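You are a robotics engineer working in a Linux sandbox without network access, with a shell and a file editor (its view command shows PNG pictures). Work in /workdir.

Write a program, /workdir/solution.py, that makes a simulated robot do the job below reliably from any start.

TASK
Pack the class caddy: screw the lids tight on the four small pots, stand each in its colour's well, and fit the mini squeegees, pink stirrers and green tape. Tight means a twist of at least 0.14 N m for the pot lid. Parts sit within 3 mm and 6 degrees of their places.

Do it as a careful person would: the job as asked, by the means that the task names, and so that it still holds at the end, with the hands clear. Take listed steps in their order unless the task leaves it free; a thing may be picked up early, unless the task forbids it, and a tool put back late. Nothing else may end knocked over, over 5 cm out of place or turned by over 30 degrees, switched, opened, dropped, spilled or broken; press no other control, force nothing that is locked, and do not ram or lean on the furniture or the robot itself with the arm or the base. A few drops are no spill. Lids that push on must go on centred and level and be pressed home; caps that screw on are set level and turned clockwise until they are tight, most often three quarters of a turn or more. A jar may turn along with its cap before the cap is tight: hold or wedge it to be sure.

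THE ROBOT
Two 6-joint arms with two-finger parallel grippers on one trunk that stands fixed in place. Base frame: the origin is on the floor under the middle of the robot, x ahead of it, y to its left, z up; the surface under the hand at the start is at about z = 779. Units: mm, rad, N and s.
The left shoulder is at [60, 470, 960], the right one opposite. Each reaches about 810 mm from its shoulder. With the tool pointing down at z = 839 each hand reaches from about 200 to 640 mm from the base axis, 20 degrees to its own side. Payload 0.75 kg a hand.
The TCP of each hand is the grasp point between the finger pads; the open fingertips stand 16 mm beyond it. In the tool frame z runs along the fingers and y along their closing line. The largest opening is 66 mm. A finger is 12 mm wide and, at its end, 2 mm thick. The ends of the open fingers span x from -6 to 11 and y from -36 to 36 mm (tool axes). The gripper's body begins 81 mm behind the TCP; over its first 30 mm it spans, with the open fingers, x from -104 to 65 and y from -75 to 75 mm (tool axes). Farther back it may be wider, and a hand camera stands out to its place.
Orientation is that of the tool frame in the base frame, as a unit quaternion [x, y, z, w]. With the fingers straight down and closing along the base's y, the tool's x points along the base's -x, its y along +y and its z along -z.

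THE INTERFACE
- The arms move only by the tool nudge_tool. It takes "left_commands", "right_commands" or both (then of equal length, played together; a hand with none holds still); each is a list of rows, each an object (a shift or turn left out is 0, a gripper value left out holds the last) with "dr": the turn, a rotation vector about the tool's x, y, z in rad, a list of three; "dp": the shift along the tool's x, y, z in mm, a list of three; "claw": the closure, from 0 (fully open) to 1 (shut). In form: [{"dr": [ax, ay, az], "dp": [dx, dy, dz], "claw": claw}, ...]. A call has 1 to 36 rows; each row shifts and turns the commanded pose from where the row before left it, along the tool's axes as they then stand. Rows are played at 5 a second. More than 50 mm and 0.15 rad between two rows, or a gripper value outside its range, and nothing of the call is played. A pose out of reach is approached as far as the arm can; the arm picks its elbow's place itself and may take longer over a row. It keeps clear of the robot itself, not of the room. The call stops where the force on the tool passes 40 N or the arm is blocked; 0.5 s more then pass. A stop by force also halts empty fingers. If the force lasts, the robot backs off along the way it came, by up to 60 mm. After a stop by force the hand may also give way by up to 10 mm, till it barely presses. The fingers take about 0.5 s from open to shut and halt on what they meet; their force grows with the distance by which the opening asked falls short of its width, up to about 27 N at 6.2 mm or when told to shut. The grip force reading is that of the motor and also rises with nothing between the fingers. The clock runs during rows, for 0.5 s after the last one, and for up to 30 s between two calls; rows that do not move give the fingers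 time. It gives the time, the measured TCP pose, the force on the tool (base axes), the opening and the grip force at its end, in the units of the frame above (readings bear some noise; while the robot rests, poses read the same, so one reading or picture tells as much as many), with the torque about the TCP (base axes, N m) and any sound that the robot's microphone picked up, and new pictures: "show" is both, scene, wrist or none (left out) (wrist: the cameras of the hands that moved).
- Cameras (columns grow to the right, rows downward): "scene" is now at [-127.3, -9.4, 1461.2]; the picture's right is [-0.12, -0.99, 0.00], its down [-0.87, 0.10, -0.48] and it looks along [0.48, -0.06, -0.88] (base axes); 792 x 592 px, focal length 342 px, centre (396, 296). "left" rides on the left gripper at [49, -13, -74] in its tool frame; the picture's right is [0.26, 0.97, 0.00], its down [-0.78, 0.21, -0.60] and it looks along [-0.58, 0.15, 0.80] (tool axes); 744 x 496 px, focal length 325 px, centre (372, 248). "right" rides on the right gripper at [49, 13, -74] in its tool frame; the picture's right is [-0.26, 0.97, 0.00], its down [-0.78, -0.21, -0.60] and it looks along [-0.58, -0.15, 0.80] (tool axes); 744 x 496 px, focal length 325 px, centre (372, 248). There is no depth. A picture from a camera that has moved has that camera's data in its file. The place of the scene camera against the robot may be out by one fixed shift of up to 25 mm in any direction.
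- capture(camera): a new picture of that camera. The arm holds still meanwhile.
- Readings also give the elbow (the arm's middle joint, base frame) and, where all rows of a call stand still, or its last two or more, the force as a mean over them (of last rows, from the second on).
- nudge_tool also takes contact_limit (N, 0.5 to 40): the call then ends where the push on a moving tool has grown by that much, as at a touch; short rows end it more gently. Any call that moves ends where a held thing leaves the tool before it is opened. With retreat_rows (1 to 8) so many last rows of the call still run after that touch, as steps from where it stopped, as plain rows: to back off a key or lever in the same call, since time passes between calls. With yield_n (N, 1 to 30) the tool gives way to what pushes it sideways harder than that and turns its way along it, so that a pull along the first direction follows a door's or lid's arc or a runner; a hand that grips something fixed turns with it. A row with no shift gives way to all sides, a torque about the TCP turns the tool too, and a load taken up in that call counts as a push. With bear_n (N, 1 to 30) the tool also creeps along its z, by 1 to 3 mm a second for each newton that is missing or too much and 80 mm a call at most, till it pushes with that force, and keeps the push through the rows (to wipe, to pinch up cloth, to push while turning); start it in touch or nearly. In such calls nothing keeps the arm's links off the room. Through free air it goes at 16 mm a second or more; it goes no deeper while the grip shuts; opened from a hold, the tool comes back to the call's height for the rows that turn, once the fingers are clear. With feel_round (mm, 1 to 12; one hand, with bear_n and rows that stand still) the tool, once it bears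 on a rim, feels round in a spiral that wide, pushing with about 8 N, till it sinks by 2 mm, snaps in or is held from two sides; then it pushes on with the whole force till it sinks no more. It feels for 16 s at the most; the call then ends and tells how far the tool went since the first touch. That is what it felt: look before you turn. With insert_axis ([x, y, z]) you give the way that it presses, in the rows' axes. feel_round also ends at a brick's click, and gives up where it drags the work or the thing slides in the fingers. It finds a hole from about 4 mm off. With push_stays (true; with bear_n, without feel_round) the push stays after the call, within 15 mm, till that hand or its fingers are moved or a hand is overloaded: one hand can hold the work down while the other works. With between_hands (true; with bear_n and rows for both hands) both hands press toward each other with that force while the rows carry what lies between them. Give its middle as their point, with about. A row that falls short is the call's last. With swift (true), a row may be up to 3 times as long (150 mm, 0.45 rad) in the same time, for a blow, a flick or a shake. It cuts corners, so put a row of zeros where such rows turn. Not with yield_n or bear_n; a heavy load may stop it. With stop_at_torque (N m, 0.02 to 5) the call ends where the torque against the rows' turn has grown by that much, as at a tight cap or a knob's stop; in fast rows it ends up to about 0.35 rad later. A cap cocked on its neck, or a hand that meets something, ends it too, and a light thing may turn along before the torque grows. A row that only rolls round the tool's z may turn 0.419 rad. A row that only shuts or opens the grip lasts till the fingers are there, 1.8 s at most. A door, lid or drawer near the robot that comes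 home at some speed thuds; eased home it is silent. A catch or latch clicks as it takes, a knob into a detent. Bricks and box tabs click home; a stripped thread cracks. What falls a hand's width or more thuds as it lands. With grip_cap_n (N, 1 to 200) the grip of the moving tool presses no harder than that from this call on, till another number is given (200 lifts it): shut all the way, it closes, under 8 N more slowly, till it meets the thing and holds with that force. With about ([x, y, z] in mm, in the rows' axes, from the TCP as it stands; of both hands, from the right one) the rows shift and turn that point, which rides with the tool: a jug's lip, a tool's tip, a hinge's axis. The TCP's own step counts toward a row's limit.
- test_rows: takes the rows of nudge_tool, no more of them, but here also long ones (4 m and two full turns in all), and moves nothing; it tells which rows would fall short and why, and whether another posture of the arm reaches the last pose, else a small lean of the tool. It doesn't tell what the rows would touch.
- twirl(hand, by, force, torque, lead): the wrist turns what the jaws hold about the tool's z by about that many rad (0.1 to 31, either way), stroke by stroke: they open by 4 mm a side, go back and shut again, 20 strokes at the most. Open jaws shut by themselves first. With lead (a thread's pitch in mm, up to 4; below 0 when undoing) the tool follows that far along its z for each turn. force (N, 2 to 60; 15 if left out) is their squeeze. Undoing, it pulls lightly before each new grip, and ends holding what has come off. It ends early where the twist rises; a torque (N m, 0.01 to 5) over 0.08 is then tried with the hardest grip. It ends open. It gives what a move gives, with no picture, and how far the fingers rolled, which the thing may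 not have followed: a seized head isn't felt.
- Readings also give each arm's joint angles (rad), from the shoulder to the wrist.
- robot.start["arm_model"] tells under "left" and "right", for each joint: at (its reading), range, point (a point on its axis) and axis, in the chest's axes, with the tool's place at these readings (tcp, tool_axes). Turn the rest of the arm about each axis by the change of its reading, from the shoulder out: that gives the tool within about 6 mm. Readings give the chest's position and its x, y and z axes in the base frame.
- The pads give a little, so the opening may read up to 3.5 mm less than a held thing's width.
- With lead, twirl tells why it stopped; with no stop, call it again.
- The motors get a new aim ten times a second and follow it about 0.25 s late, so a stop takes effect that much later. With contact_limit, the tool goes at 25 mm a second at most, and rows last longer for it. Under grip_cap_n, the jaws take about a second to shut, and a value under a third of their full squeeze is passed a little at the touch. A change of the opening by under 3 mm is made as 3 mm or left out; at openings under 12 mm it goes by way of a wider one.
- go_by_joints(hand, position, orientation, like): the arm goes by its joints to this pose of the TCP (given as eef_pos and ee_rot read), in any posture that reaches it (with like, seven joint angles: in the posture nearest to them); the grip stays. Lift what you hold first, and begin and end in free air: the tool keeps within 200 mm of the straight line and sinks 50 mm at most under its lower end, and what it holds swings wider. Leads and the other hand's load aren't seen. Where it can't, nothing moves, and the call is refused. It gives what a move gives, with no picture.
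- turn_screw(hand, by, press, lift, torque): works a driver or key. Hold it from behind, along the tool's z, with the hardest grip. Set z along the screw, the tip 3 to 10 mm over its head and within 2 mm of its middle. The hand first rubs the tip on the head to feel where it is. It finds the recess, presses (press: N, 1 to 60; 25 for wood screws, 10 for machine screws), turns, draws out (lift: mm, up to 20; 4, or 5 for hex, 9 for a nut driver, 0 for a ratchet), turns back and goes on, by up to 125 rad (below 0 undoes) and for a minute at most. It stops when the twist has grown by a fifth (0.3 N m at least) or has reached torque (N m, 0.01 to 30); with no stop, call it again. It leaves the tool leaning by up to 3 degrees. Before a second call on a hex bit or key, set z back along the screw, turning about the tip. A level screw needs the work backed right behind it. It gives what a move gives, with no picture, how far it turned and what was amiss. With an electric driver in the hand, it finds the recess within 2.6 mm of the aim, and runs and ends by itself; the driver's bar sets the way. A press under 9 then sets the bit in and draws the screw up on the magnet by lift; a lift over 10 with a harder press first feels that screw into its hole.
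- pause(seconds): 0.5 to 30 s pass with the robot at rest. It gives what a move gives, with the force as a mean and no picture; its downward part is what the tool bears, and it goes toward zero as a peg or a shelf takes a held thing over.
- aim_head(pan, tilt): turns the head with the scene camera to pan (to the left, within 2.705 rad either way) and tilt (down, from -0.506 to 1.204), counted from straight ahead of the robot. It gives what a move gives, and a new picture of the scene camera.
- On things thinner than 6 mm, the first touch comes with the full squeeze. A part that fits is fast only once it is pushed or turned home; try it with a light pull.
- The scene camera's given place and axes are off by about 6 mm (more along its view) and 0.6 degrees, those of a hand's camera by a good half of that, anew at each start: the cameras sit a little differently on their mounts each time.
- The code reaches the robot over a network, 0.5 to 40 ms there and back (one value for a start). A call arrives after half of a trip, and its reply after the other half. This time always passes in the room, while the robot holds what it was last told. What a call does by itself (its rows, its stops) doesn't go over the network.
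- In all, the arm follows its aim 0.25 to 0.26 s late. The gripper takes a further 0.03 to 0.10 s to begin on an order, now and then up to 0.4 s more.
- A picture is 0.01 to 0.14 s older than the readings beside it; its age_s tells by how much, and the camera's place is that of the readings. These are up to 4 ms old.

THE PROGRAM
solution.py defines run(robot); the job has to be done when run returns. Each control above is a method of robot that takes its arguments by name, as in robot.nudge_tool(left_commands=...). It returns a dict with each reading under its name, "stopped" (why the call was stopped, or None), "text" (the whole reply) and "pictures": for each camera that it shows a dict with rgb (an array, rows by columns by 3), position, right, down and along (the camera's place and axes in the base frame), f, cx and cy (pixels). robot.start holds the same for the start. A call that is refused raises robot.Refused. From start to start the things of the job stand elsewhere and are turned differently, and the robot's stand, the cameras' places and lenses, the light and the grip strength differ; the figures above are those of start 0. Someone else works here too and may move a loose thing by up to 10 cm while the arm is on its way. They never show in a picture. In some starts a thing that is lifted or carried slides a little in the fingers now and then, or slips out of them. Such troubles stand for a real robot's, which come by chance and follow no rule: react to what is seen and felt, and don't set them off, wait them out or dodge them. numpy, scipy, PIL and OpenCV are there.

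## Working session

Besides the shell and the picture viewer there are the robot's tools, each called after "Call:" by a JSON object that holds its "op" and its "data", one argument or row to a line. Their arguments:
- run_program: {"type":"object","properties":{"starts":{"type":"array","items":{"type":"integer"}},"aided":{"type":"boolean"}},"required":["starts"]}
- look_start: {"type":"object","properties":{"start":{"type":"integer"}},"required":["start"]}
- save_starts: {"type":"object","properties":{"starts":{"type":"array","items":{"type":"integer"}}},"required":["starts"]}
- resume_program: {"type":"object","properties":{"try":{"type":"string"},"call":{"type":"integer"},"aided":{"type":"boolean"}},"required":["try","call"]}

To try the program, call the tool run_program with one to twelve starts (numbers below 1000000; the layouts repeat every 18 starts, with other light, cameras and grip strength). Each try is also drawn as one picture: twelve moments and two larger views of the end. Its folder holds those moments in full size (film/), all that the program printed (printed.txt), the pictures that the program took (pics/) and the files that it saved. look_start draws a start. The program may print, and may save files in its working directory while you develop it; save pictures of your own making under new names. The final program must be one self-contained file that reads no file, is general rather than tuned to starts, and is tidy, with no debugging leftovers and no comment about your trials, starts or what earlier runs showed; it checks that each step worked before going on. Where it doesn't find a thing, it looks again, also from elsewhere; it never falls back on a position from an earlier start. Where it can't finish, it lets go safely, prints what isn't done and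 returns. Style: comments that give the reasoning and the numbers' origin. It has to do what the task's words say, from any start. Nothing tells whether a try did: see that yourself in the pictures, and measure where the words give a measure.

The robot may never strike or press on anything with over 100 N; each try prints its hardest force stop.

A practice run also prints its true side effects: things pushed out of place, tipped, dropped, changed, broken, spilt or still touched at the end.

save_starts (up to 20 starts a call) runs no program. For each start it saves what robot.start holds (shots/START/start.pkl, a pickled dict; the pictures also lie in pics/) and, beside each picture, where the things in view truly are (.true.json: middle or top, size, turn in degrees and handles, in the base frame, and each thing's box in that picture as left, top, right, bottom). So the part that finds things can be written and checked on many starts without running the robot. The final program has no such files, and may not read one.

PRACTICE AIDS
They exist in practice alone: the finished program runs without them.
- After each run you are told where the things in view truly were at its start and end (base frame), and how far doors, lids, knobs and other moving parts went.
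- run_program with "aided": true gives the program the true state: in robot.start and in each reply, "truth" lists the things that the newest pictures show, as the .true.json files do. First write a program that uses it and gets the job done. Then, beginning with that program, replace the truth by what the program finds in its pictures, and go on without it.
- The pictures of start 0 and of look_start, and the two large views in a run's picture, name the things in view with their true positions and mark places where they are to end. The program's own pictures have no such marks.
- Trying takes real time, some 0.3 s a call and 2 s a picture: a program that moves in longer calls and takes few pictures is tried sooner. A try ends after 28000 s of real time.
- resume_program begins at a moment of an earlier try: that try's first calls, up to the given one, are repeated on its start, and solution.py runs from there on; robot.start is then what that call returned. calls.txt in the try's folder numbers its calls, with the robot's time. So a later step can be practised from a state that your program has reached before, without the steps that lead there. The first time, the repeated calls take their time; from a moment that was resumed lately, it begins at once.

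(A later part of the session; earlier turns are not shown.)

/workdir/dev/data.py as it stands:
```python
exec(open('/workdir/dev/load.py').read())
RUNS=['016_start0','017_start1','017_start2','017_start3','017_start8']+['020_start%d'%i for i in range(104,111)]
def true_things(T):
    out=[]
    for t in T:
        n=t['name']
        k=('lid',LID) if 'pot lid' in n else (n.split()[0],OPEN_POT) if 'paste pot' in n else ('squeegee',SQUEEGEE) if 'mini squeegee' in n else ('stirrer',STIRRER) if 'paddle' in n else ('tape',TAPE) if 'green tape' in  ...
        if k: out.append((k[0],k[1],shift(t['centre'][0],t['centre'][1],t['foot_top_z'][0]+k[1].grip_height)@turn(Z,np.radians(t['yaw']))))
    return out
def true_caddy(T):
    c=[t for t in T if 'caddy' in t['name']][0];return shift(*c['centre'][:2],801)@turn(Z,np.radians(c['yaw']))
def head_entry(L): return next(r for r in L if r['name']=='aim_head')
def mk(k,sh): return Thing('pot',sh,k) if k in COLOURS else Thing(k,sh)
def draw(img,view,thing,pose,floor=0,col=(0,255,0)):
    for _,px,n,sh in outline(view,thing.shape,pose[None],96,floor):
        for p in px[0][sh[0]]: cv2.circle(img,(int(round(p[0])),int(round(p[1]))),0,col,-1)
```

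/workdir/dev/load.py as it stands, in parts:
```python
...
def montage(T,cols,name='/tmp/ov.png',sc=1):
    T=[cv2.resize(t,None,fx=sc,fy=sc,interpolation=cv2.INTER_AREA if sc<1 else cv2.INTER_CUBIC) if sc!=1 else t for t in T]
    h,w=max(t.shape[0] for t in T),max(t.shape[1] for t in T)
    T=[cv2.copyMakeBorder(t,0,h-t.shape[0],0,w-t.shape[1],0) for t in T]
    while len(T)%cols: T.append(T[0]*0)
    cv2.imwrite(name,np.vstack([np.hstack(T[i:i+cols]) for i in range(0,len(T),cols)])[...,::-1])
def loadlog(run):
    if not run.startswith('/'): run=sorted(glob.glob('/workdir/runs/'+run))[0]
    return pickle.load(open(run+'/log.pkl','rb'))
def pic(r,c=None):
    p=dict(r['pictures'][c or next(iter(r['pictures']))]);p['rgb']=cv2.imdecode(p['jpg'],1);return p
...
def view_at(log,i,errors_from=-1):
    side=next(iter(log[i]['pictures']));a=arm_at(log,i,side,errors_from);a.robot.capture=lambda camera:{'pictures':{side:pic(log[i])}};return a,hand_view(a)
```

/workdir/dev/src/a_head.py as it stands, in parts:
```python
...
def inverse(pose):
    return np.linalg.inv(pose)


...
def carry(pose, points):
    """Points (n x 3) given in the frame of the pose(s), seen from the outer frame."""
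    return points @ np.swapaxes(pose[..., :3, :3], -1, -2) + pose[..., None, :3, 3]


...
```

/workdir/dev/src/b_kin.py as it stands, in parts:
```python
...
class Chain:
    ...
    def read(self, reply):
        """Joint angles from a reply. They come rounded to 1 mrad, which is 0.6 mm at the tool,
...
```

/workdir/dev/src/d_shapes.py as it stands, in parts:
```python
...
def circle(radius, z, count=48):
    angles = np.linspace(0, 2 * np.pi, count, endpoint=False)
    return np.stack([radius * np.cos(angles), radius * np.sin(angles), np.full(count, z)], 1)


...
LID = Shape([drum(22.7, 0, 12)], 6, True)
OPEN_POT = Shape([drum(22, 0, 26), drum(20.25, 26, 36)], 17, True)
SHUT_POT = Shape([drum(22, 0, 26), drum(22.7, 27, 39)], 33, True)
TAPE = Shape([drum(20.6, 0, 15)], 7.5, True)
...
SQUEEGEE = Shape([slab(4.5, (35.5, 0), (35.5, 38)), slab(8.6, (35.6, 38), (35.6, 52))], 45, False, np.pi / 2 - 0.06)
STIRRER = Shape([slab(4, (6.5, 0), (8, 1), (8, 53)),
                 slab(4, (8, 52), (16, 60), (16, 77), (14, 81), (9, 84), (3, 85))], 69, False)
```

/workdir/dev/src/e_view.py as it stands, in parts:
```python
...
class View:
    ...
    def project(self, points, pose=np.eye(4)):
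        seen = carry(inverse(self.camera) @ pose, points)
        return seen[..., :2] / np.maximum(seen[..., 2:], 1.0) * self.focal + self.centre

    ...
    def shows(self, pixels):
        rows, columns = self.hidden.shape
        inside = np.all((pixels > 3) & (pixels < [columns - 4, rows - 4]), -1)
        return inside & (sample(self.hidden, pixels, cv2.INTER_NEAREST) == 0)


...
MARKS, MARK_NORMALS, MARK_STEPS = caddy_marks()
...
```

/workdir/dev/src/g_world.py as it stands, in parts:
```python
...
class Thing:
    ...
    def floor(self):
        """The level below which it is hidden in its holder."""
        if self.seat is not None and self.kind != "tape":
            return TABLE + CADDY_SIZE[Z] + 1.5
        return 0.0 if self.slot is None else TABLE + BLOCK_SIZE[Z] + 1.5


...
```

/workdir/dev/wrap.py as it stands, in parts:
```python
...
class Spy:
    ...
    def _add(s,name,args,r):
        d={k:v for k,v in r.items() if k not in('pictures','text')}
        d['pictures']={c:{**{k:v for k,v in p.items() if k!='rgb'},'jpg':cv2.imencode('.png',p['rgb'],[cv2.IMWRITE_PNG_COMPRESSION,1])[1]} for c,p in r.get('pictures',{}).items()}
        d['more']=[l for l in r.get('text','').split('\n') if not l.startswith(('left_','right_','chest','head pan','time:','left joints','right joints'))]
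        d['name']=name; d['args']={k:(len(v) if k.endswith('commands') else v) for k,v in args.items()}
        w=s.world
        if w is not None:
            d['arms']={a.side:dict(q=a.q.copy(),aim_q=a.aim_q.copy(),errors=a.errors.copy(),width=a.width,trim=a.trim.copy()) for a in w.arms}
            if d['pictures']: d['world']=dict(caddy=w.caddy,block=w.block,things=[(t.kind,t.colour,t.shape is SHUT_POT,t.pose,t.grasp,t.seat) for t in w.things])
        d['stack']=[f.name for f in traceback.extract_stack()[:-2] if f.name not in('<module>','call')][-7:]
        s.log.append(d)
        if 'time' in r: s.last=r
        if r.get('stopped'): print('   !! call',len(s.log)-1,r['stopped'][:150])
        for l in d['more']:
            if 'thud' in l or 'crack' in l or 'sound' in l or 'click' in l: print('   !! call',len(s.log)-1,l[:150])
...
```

Call:
{"op": "run_program", "data": {
  "starts": [0],
  "aided": true
}}

```text
start 0: the program ran to its end; ended at 263 s after 175 calls; force stops 0; side effects: none; picture: runs/022_start0/film.png
truly, at the start (base frame, mm): class caddy middle [438.0, 44.0, 800.0], turned -97.0 degrees; red paste pot middle [280.0, 167.0, 797.0], turned 171.0 degrees; yellow paste pot middle [415.0, 285.0, 797.0], turned -96.0 degrees; white paste pot middle [312.0, 288.0, 797.0], turned -155.0 degrees; blue paste pot middle [489.0, 253.0, 797.0], turned -1.0 degrees; mini squeegee middle [400.0, -193.0, 810.0], turned -100.0 degrees; paddle stirrer middle [390.0, -249.0, 826.0], turned -100.0 degrees; mini squeegee middle [449.0, -202.0, 810.0], turned -100.0 degrees; paddle stirrer middle [439.0, -258.0, 826.0], turned -100.0 degrees; green tape roll middle [266.0, -225.0, 786.0], turned -122.0 degrees; pot lid middle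 [281.0, 90.0, 785.0], turned -164.0 degrees; pot lid middle [219.0, -5.0, 785.0], turned -126.0 degrees; pot lid middle [235.0, 234.0, 785.0], turned 173.0 degrees; pot lid middle [279.0, -95.0, 785.0], turned -61.0 degrees; drying block middle [421.0, -221.0, 793.0], turned -100.0 degrees; backing sheet middle [672.0, 110.0, 779.0], its own corners [[522.0, 340.0, 779.0], [522.0, -120.0, 779.0], [822.0, -120.0, 779.0], [822.0, 340.0, 779.0]], 100% lying open
truly, at the end (base frame, mm): class caddy middle [438.0, 44.0, 800.0], turned -96.0 degrees; red paste pot middle [422.0, 136.0, 807.0], turned -115.0 degrees; yellow paste pot middle [415.0, 285.0, 797.0], turned -96.0 degrees; white paste pot middle [312.0, 288.0, 797.0], turned -155.0 degrees; blue paste pot middle [489.0, 253.0, 797.0], turned -1.0 degrees; mini squeegee middle [400.0, -193.0, 810.0], turned -100.0 degrees; paddle stirrer middle [390.0, -249.0, 826.0], turned -100.0 degrees; mini squeegee middle [449.0, -202.0, 810.0], turned -100.0 degrees; paddle stirrer middle [439.0, -258.0, 826.0], turned -100.0 degrees; green tape roll middle [266.0, -225.0, 786.0], turned -122.0 degrees; pot lid middle [281.0, 90.0, 785.0], turned -164.0 degrees; pot lid middle [425.0, 136.0, 822.0], turned -7.0 degrees; pot lid middle [235.0, 234.0, 785.0], turned 173.0 degrees; pot lid middle [279.0, -95.0, 785.0], turned -61.0 degrees; drying block middle [421.0, -221.0, 793.0], turned -100.0 degrees; screen transfer middle [703.0, -450.0, 789.0], its own corners [[556.0, -221.0, 789.0], [556.0, -678.0, 789.0], [850.0, -678.0, 789.0], [850.0, -221.0, 789.0]], 99% lying open
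[61 114] tighten a lid on the red pot
[76 137] lid grasp [ 1.2   0.07 12.44] 0.00455628703207844 pot [279.26 165.94 795.27]
[86 145] set [ 0.74 -0.52  0.32]
[87 149] stroke 1 sank 1.4752629725410316 0.0019310402123715598
[91 156] wound 1.3418825989563175
[92 160] stroke 2 sank 2.89272668719957 0.0069615041569695
[99 177] free -0.019714349249397856 [-0.14, -0.16, -0.03]
[106 188] holder width 42.3
[107 190] twist -2.39 0.057 0.09 0.04
[108 190] twist -2.11 0.155 0.18 -0.05
[109 191] twist -1.96 0.271 0.22 -0.09
[110 192] twist -1.88 0.286 0.34 -0.04
[121 210] stand the red pot in its well
[145 237] hover [-0.29  1.78 19.88]
[146 238] down [-1.54 -1.5  18.54]
[147 238] stalled [-0.45  2.42 22.24]
[155 244] hover [-0.66  3.05 24.42]
[162 249] hover [ -1.91 -20.85  15.98]
[169 255] hover [-0.4   0.1  24.25]
[170 256] down [ 0.24 -1.39 12.97]
[171 257] home [-0.44 -3.33  4.19]
[175 263] end; cpu 21 pictures 37
```

```bash
cd /workdir; sed -i "s/            if d\['pictures'\]: d\['world'\]/            d['world']/" dev/wrap.py
cat > dev/see.py <<'E'
# usage: see.py run idx,idx|a-b [scale] [crop]
exec(open('/workdir/dev/data.py').read())
SH={'lid':LID,'tape':TAPE,'squeegee':SQUEEGEE,'stirrer':STIRRER}
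def things_of(r):
    out=[]
    for k,c,shut,pose,grasp,seat in r['world']['things']:
        t=Thing(k,SH.get(k) or (SHUT_POT if shut else OPEN_POT),c);t.pose,t.grasp,t.seat=pose,grasp,seat
        if shut: t.tones=[c,'lid']
        out.append(t)
    return out
def see(L,idx,sc=1,crop=None,cols=4):
    T=[]
    for i in idx:
        r=L[i];nxt=next((x for x in L[i+1:] if 'world' in x),r)
        if 'scene' in r['pictures']:
            img=pic(r,'scene')['rgb'][150:400,200:600];img=cv2.resize(img,(744,465),interpolation=cv2.INTER_CUBIC)
        else:
            a,v=view_at(L,i);img=v.rgb.copy()
            for t in things_of(nxt):
                if t.grasp is not None:
                    if abs(a.width-t.shape.width)<5: draw(img,v,t,a.pose@t.grasp)
                elif t.pose is not None and carry(inverse(v.camera)@t.pose,np.zeros((1,3)))[0,2]>40: draw(img,v,t,t.pose,t.floor(),(0,255,255))
            if nxt['world']['caddy'] is not None:
                px=v.project(MARKS,nxt['world']['caddy'])
                for p in px[v.shows(px)]: cv2.circle(img,(int(round(p[0])),int(round(p[1]))),0,(255,0,255),-1)
            if crop: img=img[crop[1]:crop[3],crop[0]:crop[2]].copy()
        cv2.putText(img,'%d %s'%(i,'.'.join(r['stack'][-3:-1])),(3,14),0,0.5,(255,255,255));T.append(img)
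    montage(T,cols,sc=sc)
if __name__=='__main__':
    L=loadlog(sys.argv[1]);idx=[]
    for s in sys.argv[2].split(','):
        a,b=(s.split('-')*2)[:2];idx+=[i for i in range(int(a),min(int(b)+1,len(L))) if L[i]['pictures']]
    sc=float(sys.argv[3]) if len(sys.argv)>3 else 0.6
    crop=eval(sys.argv[4]) if len(sys.argv)>4 else None
    w=(crop[2]-crop[0] if crop else 744)*sc
    see(L,idx,sc,crop,max(1,min(len(idx),int(1850//w))))
E
python3 dev/see.py 022_start0 95-175 1.1 '(200,20,540,340)'
```

```text
(no output)
```

View /tmp/ov.png

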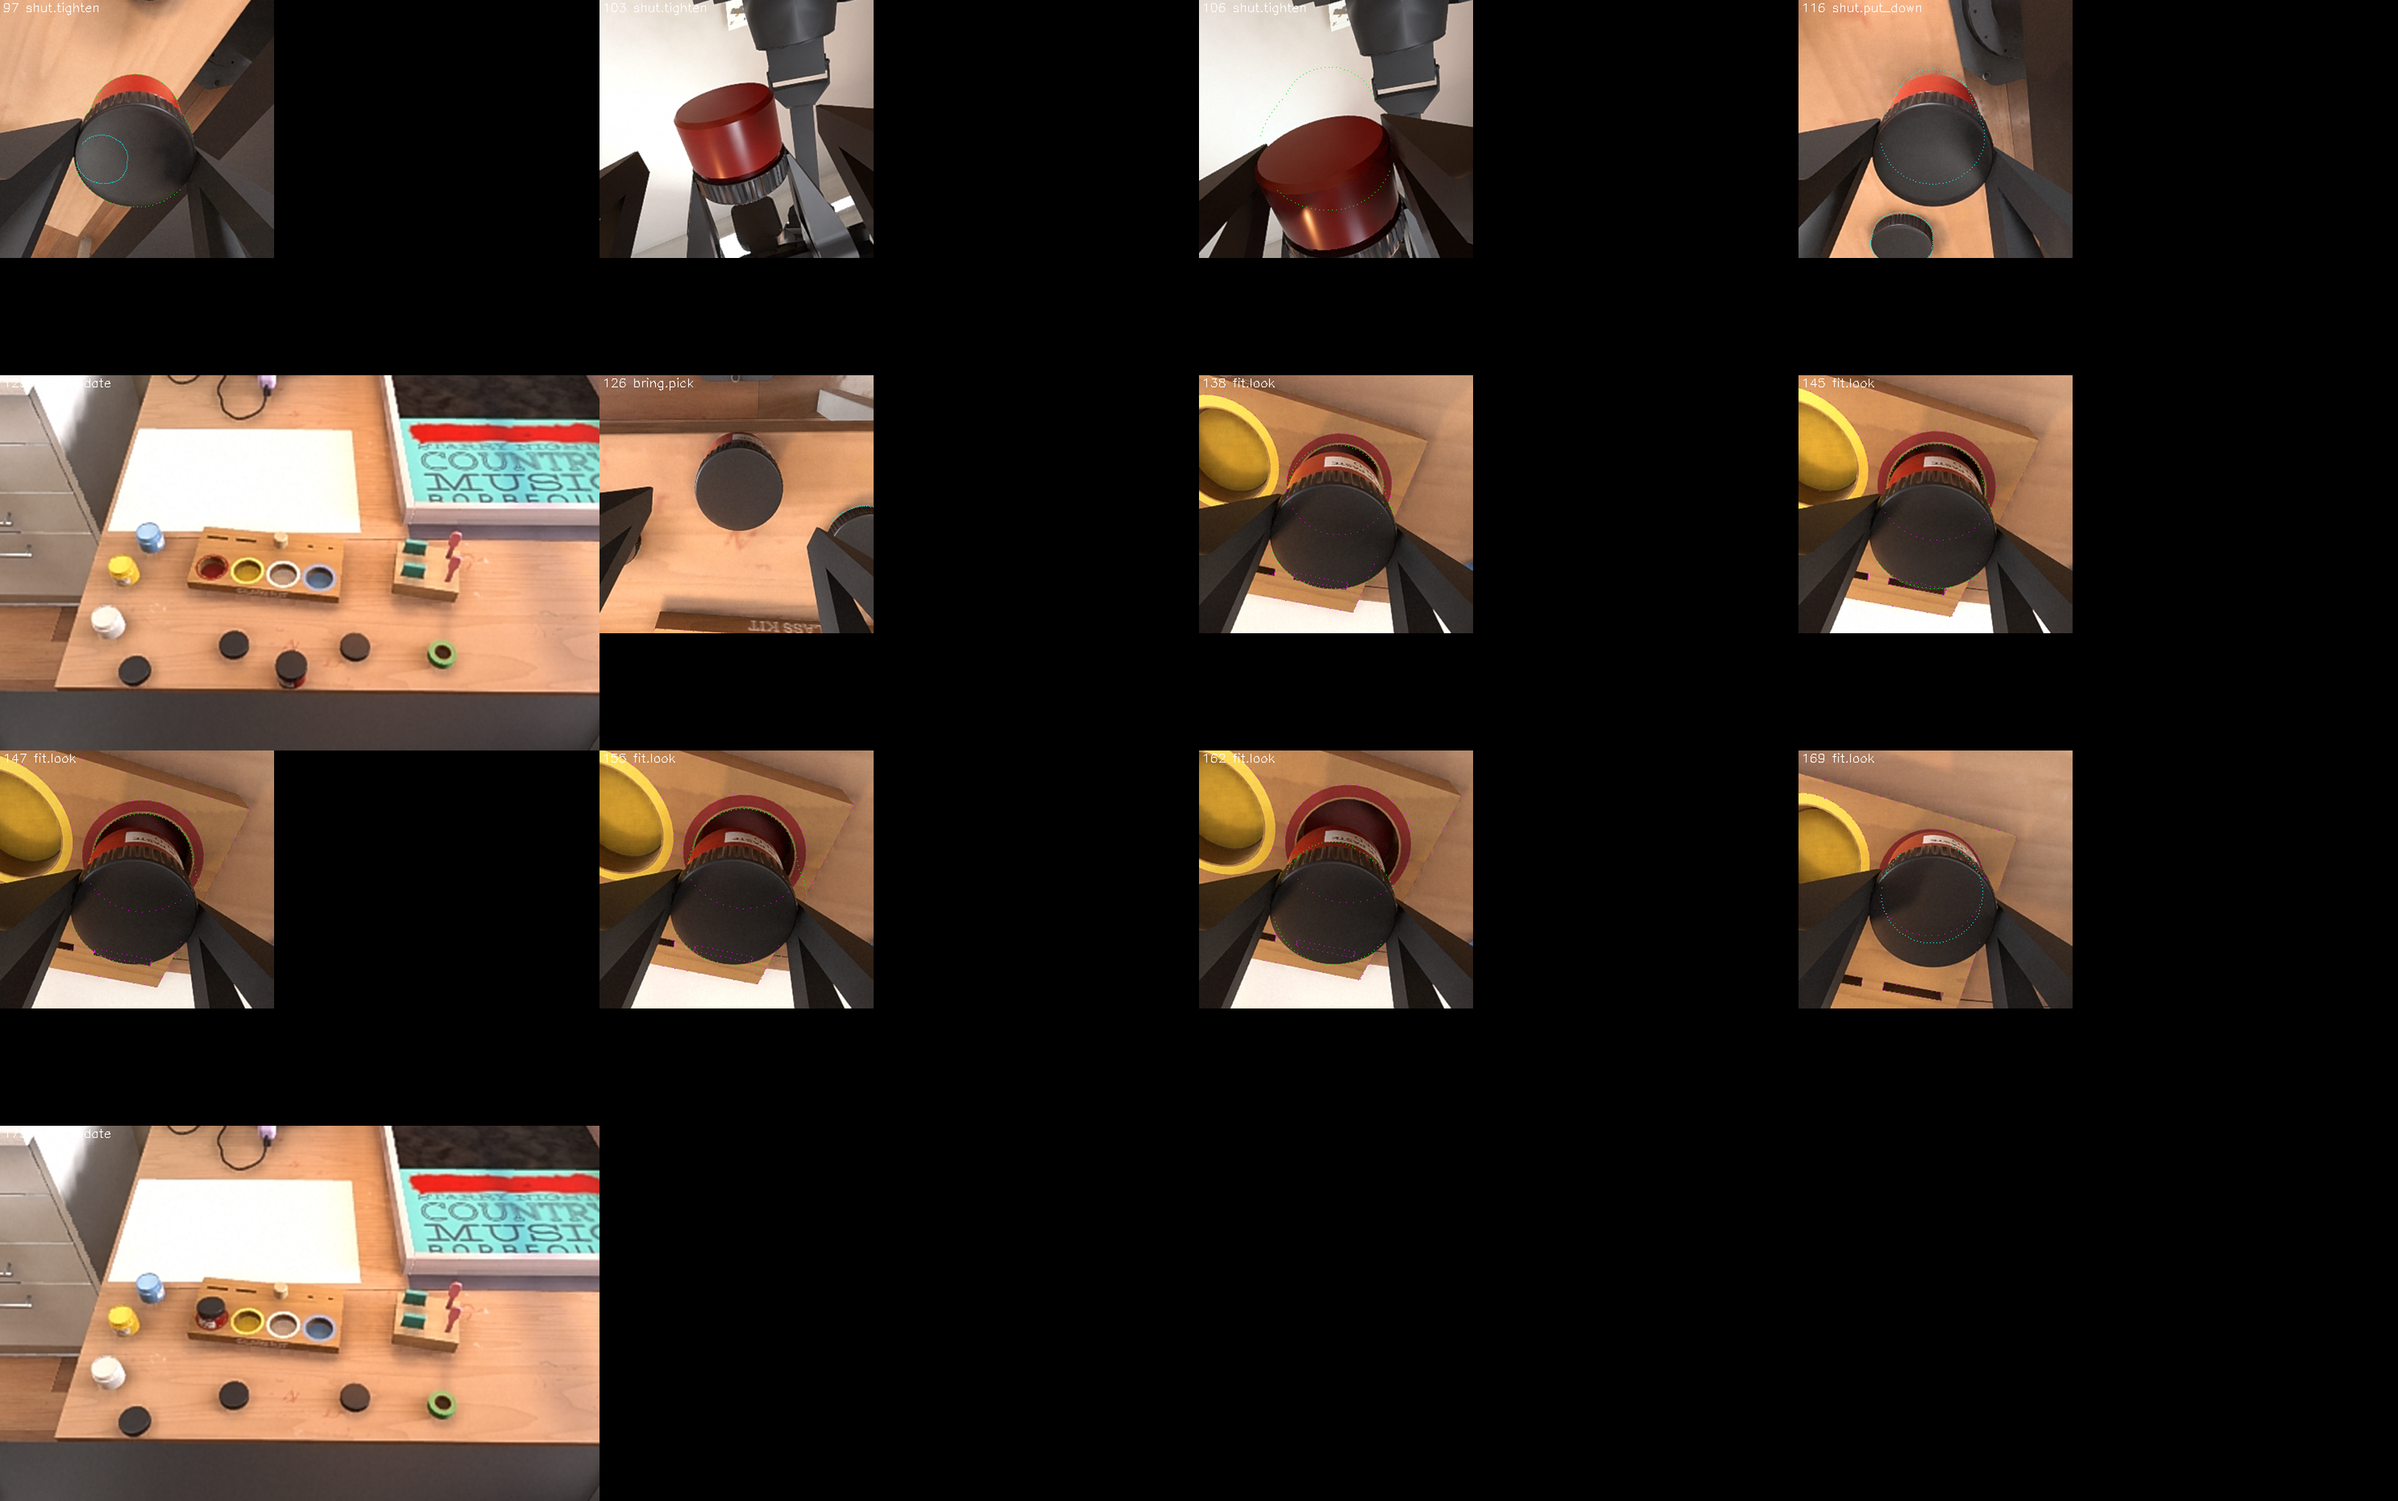

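```bash
cd /workdir; wc -l dev/src/*.py; cat dev/src/a_head.py dev/src/b_kin.py dev/src/c_arm.py dev/src/d_shapes.py
```

```text
  106 dev/src/a_head.py
  101 dev/src/b_kin.py
  106 dev/src/c_arm.py
   88 dev/src/d_shapes.py
  184 dev/src/e_view.py
   79 dev/src/f_sight.py
  187 dev/src/g_world.py
   84 dev/src/h_calib.py
  136 dev/src/i_survey.py
  136 dev/src/j_plan.py
  128 dev/src/k_hands.py
   78 dev/src/l_pack.py
  205 dev/src/m_lids.py
   42 dev/src/n_job.py
 1660 total
"""Pack the class caddy with two arms.

Lengths are in mm and angles in rad. A pose is a 4 x 4 matrix; arrays of poses broadcast.
"""
import itertools

import cv2
import numpy as np
from scipy.optimize import least_squares
from scipy.spatial import Delaunay
from scipy.spatial.transform import Rotation


class Setback(Exception):
    """A step did not work out; looking again and trying anew may help."""


# ---------------------------------------------------------------------------------------------
# Poses
# ---------------------------------------------------------------------------------------------

X, Y, Z = 0, 1, 2


def shift(x=0.0, y=0.0, z=0.0):
    xyz = np.stack(np.broadcast_arrays(x, y, z), -1)
    pose = np.tile(np.eye(4), xyz.shape[:-1] + (1, 1))
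    pose[..., :3, 3] = xyz
    return pose


def turn(axis, angle):
    i, j = (axis + 1) % 3, (axis + 2) % 3
    pose = np.tile(np.eye(4), np.shape(angle) + (1, 1))
    pose[..., i, i] = pose[..., j, j] = np.cos(angle)
    pose[..., j, i], pose[..., i, j] = np.sin(angle), -np.sin(angle)
    return pose


def frame(position, axes):
    pose = np.eye(4)
    pose[:3, :3], pose[:3, 3] = axes, position
    return pose


def step_pose(step):
    """The pose for a step of six numbers: a shift and a rotation vector."""
    return frame(step[:3], cv2.Rodrigues(np.array(step[3:], float))[0])


def step_between(start, end):
    """The step, in the axes of start, that leads from one pose to the other."""
    pose = inverse(start) @ end
    return np.concatenate([pose[..., :3, 3], Rotation.from_matrix(pose[..., :3, :3]).as_rotvec()], -1)


def inverse(pose):
    return np.linalg.inv(pose)


def origin(pose):
    return pose[..., :3, 3]


def carry(pose, points):
    """Points (n x 3) given in the frame of the pose(s), seen from the outer frame."""
    return points @ np.swapaxes(pose[..., :3, :3], -1, -2) + pose[..., None, :3, 3]


def yaw_of(pose):
    return np.arctan2(pose[..., Y, X], pose[..., X, X])


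def tilt_of(pose):
    return np.arccos(np.clip(pose[..., Z, Z], -1, 1))


def length(vectors):
    return np.linalg.norm(vectors, axis=-1)


def unit(vectors):
    return vectors / np.maximum(length(vectors), 1e-9)[..., None]


def apart(a, b):
    """Distance between two poses along the table."""
    return length(origin(a)[..., :2] - origin(b)[..., :2])


def grid(xs, ys, pitch):
    """Shifts that cover a rectangle."""
    x, y = np.meshgrid(np.arange(xs[0], xs[1] + 0.01, pitch), np.arange(ys[0], ys[1] + 0.01, pitch))
    return shift(x.ravel(), y.ravel())


def combine(outer, inner):
    """Every pose of one array after every pose of another."""
    return (outer[:, None] @ inner).reshape(-1, 4, 4)


def spins(count):
    return turn(Z, np.arange(count) * 2 * np.pi / count)


DOWN = turn(Y, np.pi)  # the tool with its fingers straight down


# ---------------------------------------------------------------------------------------------
# Kinematics
# ---------------------------------------------------------------------------------------------

# Links as robot.start["arm_model"] gives them; the upper arm is cranked by 59.55 mm.
CRANK, UPPER_ARM, FOREARM, HAND = 59.55, 300.0, 300.0, 199.7
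UPPER_SPAN, CRANK_ANGLE = np.hypot(CRANK, UPPER_ARM), np.arctan2(CRANK, UPPER_ARM)
WAIST, SHOULDER, ELBOW, SWIVEL, WRIST, ROLL = range(6)
# The joints' ranges, less a margin. The elbow stays 0.28 rad and the wrist 0.2 rad short of
# straight: there the robot, which is sent poses and not angles, could choose another posture.
JOINT_MIN = np.array([-2.9, -1.7, CRANK_ANGLE + 0.28, -2.9, 0.2, -3.0])
JOINT_MAX = np.array([2.9, 1.18, 3.0, 2.9, 2.15, 3.0])
# How far a real arm is expected to differ from its model, after the task's figures: the place
# (3) and tilt (2) of its stand, its joints' zeros (6), its camera's place (3) and turn (3).
ERROR_SPREAD = np.array([8, 8, 12] + [0.01] * 2 + [0.05] * 6 + [2.5, 2.5, 6] + [0.005] * 3)


def tool_reading(reply, side):
    return frame(reply[side + "_eef_pos"], Rotation.from_quat(reply[side + "_ee_rot"]).as_matrix())


def camera_reading(picture):
    axes = np.transpose([picture["right"], picture["down"], picture["along"]])
    return frame(picture["position"], Rotation.from_matrix(axes).as_matrix())


class Chain:
    """One arm's geometry, both as the robot believes it and as calibrated."""

    def __init__(self, side, start):
        model = start["arm_model"][side]
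        self.side = side
        self.shoulder = np.round(np.add(start["chest position"], model["point"][1]))
        handed = np.sign(model["axis"][0][Z])  # the left arm counts its turning joints the other way
        self.signs = np.array([handed, 1, 1, handed, 1, handed])
        self.given_mount = inverse(tool_reading(start, side)) @ camera_reading(start["pictures"][side])
        self.set_errors(np.zeros(len(ERROR_SPREAD)))

    def set_errors(self, errors):
        self.errors = errors
        self.stand = step_pose(np.r_[self.shoulder + errors[:3], errors[3:5], 0])
        self.zeros = errors[5:11]
        self.mount = self.given_mount @ step_pose(errors[11:])

    @staticmethod
    def links(q):
        """Frames of the elbow and of the tool, from the shoulder."""
        q = np.moveaxis(q, -1, 0)
        elbow = turn(Z, q[WAIST]) @ turn(Y, q[SHOULDER]) @ shift(CRANK, 0, UPPER_ARM) @ turn(Y, q[ELBOW])
        wrist = elbow @ shift(z=FOREARM) @ turn(Z, q[SWIVEL]) @ turn(Y, q[WRIST])
        return elbow, wrist @ turn(Z, q[ROLL]) @ shift(z=HAND)

    def believed(self, q):
        return shift(*self.shoulder) @ self.links(q)[1]

    def elbow(self, q):
        return self.stand @ self.links(q + self.zeros)[0]

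    def tool(self, q):
        return self.stand @ self.links(q + self.zeros)[1]

    def camera(self, q):
        return self.tool(q) @ self.mount

    def jacobian(self, q):
        """The tool's step, in its own axes, for each rad of each joint (6 x 6)."""
        return step_between(self.believed(q), self.believed(q + 1e-5 * np.eye(6))).T / 1e-5

    def read(self, reply):
        """Joint angles from a reply. They come rounded to 1 mrad, which is 0.6 mm at the tool,
        so they are blended with the pose reading; each weighs by the inverse of its rounding."""
        q = np.delete(reply[self.side + "_joint angles"], 2) * self.signs
        weights = np.array([10, 10, 10, 1500, 1500, 1500])
        rows = np.vstack([self.jacobian(q) * weights[:, None], 3000 * np.eye(6)])
        misfit = step_between(self.believed(q), tool_reading(reply, self.side)) * weights
        return q + np.linalg.lstsq(rows, np.r_[misfit, np.zeros(6)], rcond=None)[0]

    def solve(self, pose, pull_in=False):
        """Joint readings that put the real tool at the pose(s); NaN where there are none.
        With pull_in, a pose that is too far out is brought in level toward the shoulder."""
        pose = inverse(self.stand) @ pose
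        wrist = origin(pose) - HAND * pose[..., :3, Z]
        out, up = length(wrist[..., :2]), wrist[..., Z]
        straight, bent = UPPER_SPAN ** 2 + FOREARM ** 2, 2 * UPPER_SPAN * FOREARM
        if pull_in:
            reach = straight + bent * np.cos(JOINT_MIN[ELBOW] - CRANK_ANGLE + self.zeros[ELBOW] + 0.05)
            out = np.minimum(out, np.sqrt(np.maximum(reach - up ** 2, 1.0)))
        bend = np.arccos(np.clip((out ** 2 + up ** 2 - straight) / bent, -1, 1))
        rise = np.arctan2(out, up) - np.arctan2(FOREARM * np.sin(bend), UPPER_SPAN + FOREARM * np.cos(bend))
        waist = np.arctan2(wrist[..., Y], wrist[..., X])
        rest = turn(Y, -rise - bend) @ turn(Z, -waist) @ pose
        q = np.stack([waist, rise - CRANK_ANGLE, bend + CRANK_ANGLE,
                      np.arctan2(rest[..., Y, Z], rest[..., X, Z]), tilt_of(rest),
                      np.arctan2(rest[..., Z, Y], -rest[..., Z, X])], -1) - self.zeros
        return np.where(np.all((q >= JOINT_MIN) & (q <= JOINT_MAX), -1, keepdims=True), q, np.nan)


def reached(q):
    return ~np.isnan(q[..., 0])


# ---------------------------------------------------------------------------------------------
# Driving an arm
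# ---------------------------------------------------------------------------------------------

OPEN = 66.0
ROW_SHIFT, ROW_TURN, ROW_ROLL, CALL_ROWS = 45.0, 0.14, 0.4, 36  # just inside nudge_tool's limits
# A joint stops short of its aim by friction and weight. So the aim must lead it by this much when
# its angle falls (first row) or rises; the shoulder needs more for each rad that it leans out.
LEAD = np.array([[-3, -15, -7, -3, -6, -3], [3, 8, 7, 3, 2, 3]]) / 1000
LEAD_PER_LEAN = np.array([[0, -17, 0, 0, 0, 0], [0, -6, 0, 0, 0, 0]]) / 1000
MOST_TRIM = np.array([6, 16, 20, 15, 15, 15]) / 1000  # a joint that lacks more is being held back
STIFFNESS = np.array([150, 230, 230, 60, 100, 10])  # N m per rad of lead, from the torque readings


class Halted(Setback):
    """The robot ended a move by itself."""


class Arm(Chain):
    """Moves in joint space, since that is where friction and the arm's errors are simple."""

    def __init__(self, robot, side):
        super().__init__(side, robot.start)
        self.robot = robot
        self.trim = np.zeros((2, 6))  # what is learnt on the spot, on top of LEAD
        self.load = None  # the thing in the fingers
        self.take_in(robot.start)
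        self.aim_from_here()

    def take_in(self, reply):
        self.reply = reply
        self.q = self.read(reply)
        self.width = reply[self.side + "_width"]

    def aim_from_here(self):
        self.aim, self.aim_q = tool_reading(self.reply, self.side), self.q.copy()

    @property
    def pose(self):
        return self.tool(self.q)

    def play(self, rows, **options):
        for first in range(0, len(rows), CALL_ROWS):
            commands = {self.side + "_commands": rows[first:first + CALL_ROWS]}
            self.take_in(self.robot.nudge_tool(**commands, **options))
            if self.reply["stopped"]:
                self.aim_from_here()  # as the robot does after a stop
                raise Halted(self.reply["stopped"])

    def send(self, aims, pace=1.0):
        """Lead the motors' aim through these joint angles."""
        rows = []
        for aim_q in aims:
            only_roll = np.abs(aim_q - self.aim_q)[:ROLL].max() < 1e-9
            limits = pace * np.array([ROW_SHIFT, ROW_ROLL if only_roll else ROW_TURN])
            for count in itertools.count(1):
                poses = self.believed(np.linspace(self.aim_q, aim_q, count + 1))
                if np.all(length(step_between(poses[:-1], poses[1:]).reshape(-1, 2, 3)) <= limits):
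                    break
            for pose in poses[1:]:
                # The robot rounds each row; doing so here keeps both counts of the aim the same.
                step = step_between(self.aim, pose)
                rows.append({"dp": step[:3].round(1).tolist(), "dr": step[3:].round(4).tolist()})
                self.aim = self.aim @ step_pose(rows[-1]["dp"] + rows[-1]["dr"])
            self.aim_q = aim_q
        self.play(rows + [{}] * (len(rows) > 2))  # after a longer move the arm needs a row to come to rest

    def follow(self, path, pace=1.0, learn=True):
        """Take the joints along a path, each aim leading its joint in the way that it is going.
        In free air, what a joint then lacks trims its lead: by half, as half of it is chance."""
        start, at, lead = self.q, self.q, self.aim_q - self.q
        way, aims = np.zeros(6), []
        for q in path:
            moves = np.abs(q - at) > 0.0007  # half a motor's count
            way, at = np.where(moves, np.sign(q - at), way), np.where(moves, q, at)
            falling, rising = LEAD + LEAD_PER_LEAN * q[SHOULDER] + self.trim
            lead = np.where(moves, np.where(way > 0, rising, falling), lead)
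            aims.append(at + lead)
        self.send(aims, pace)
        for joint in np.flatnonzero(way) if learn else ():
            if len(path) > 1 or (self.q - start)[joint] * way[joint] > -0.001:
                self.trim[int(way[joint] > 0), joint] += 0.5 * (at - self.q)[joint]
        self.trim = np.clip(self.trim, -MOST_TRIM, MOST_TRIM)

    def slide(self, pose, pace=0.4, learn=True):
        """Move the tool along a straight line."""
        start = self.pose
        step = step_between(start, pose)
        count = int(max(length(step[:3]) / (pace * ROW_SHIFT), length(step[3:]) / (pace * ROW_TURN)) * 1.1) + 1
        path = self.solve(np.array([start @ step_pose(step * (i + 1) / count) for i in range(count)]))
        if not reached(path).all():
            raise Setback(f"the {self.side} arm does not reach there")
        self.follow(path, learn=learn)

    def settle(self, pose, within, point=(0, 0, 0), tries=6):
        """Go to a pose nearby and correct until a point of the tool is that close to its place."""
        for _ in range(tries):
            miss = step_between(pose @ shift(*point), self.pose @ shift(*point))
            if length(miss[:3]) < within and length(miss[3:]) < 0.02 * within + 0.004:
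                break
            self.slide(pose)

    def grip(self, width):
        self.play([{"claw": float(np.clip(1 - width / OPEN, 0, 1))}, {}])


# ---------------------------------------------------------------------------------------------
# The things, as measured in close pictures
# ---------------------------------------------------------------------------------------------

TABLE = 779.0
COLOURS = ("red", "yellow", "white", "blue")

# The caddy's frame lies in the middle of its top, x from the red well to the blue, y to the back.
CADDY_SIZE = np.array([250.0, 125.0, 22.0])
WELLS = {colour: (x, -28.0) for colour, x in zip(COLOURS, (-90.0, -30.0, 30.0, 90.0))}
RING_RADIUS = 28.0  # outer edge of the painted ring round a well
SLOTS = {"squeegee": [(-95.0, 38.0), (-45.0, 38.0)], "stirrer": [(68.0, 38.0), (103.0, 38.0)]}
SLOT_SIZE = {"squeegee": (37.0, 5.7), "stirrer": (8.7, 4.7)}
PEG, PEG_RADIUS, PEG_HEIGHT = (15.0, 38.0), 12.0, 20.0
HOLE_DEPTH = 18.0

# The drying block's frame is in the middle of its top too, x from the squeegees to the stirrers.
BLOCK_SIZE = np.array([104.0, 90.0, 29.0])
BLOCK_SLOTS = {"squeegee": [(-24.0, -25.0), (-24.0, 25.0)], "stirrer": [(33.0, -25.0), (33.0, 25.0)]}
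BLOCK_DEPTH = 24.0


def circle(radius, z, count=48):
    angles = np.linspace(0, 2 * np.pi, count, endpoint=False)
    return np.stack([radius * np.cos(angles), radius * np.sin(angles), np.full(count, z)], 1)


def drum(radius, low, high):
    return np.vstack([circle(radius, low), circle(radius, high)])


def slab(thickness, *levels):
    """A flat convex part from its (width, height) at several levels."""
    return np.array([[x * width / 2, y * thickness / 2, z] for width, z in levels
                     for x in (-1, 1) for y in (-1, 1)])


class Box:
    """An obstacle: a box whose upright edges may be rounded, up to a cylinder."""

    def __init__(self, pose, low, high, rounded=False):
        self.into = inverse(pose @ shift(*np.add(low, high) / 2))
        self.half, self.top = np.subtract(high, low) / 2, (pose @ shift(*high))[Z, 3]
        self.radius = min(self.half[:2]) if rounded else 0.0

    def distance(self, points):
        beyond = np.abs(points @ self.into[:3, :3].T + self.into[:3, 3]) - self.half
        x, y, z = beyond[..., X] + self.radius, beyond[..., Y] + self.radius, beyond[..., Z]
        side = np.hypot(np.maximum(x, 0), np.maximum(y, 0)) + np.minimum(np.maximum(x, y), 0) - self.radius
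        return np.hypot(np.maximum(side, 0), np.maximum(z, 0)) + np.minimum(np.maximum(side, z), 0)


class Shape:
    """A thing's form as convex parts, given upright from its foot. Its own frame is at the
    height where it is gripped, and x is the way across which it is gripped."""

    def __init__(self, parts, grip_height, is_round, lying_tilt=np.pi / 2):
        self.parts = [part - [0, 0, grip_height] for part in parts]
        self.points = np.vstack(self.parts)
        self.grip_height, self.is_round = grip_height, is_round
        self.width = 2 * self.points[:, X].max()
        self.radius = length(self.points).max()
        self.upright, self.lying = self.resting(np.eye(4)), self.resting(turn(X, lying_tilt))
        self.alike = spins(24 if is_round else 2)  # turns that leave it looking the same

    def boxes(self, pose):
        return [Box(pose, part.min(0), part.max(0), self.is_round) for part in self.parts]

    def foot(self, pose):
        """Height of the lowest point."""
        return carry(pose, self.points)[..., Z].min(-1)

    def resting(self, attitude, level=TABLE):
        """The attitude (a turn), set down on a surface."""
        return shift(z=level - self.foot(attitude)) @ attitude


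LID = Shape([drum(22.7, 0, 12)], 6, True)
OPEN_POT = Shape([drum(22, 0, 26), drum(20.25, 26, 36)], 17, True)
SHUT_POT = Shape([drum(22, 0, 26), drum(22.7, 27, 39)], 33, True)
TAPE = Shape([drum(20.6, 0, 15)], 7.5, True)
PEG_SHAPE = Shape([drum(PEG_RADIUS, 0, PEG_HEIGHT)], 10, True)
# Lying, a squeegee rests on its blade's end and its thicker handle, 0.06 rad off level.
SQUEEGEE = Shape([slab(4.5, (35.5, 0), (35.5, 38)), slab(8.6, (35.6, 38), (35.6, 52))], 45, False, np.pi / 2 - 0.06)
STIRRER = Shape([slab(4, (6.5, 0), (8, 1), (8, 53)),
                 slab(4, (8, 52), (16, 60), (16, 77), (14, 81), (9, 84), (3, 85))], 69, False)
```

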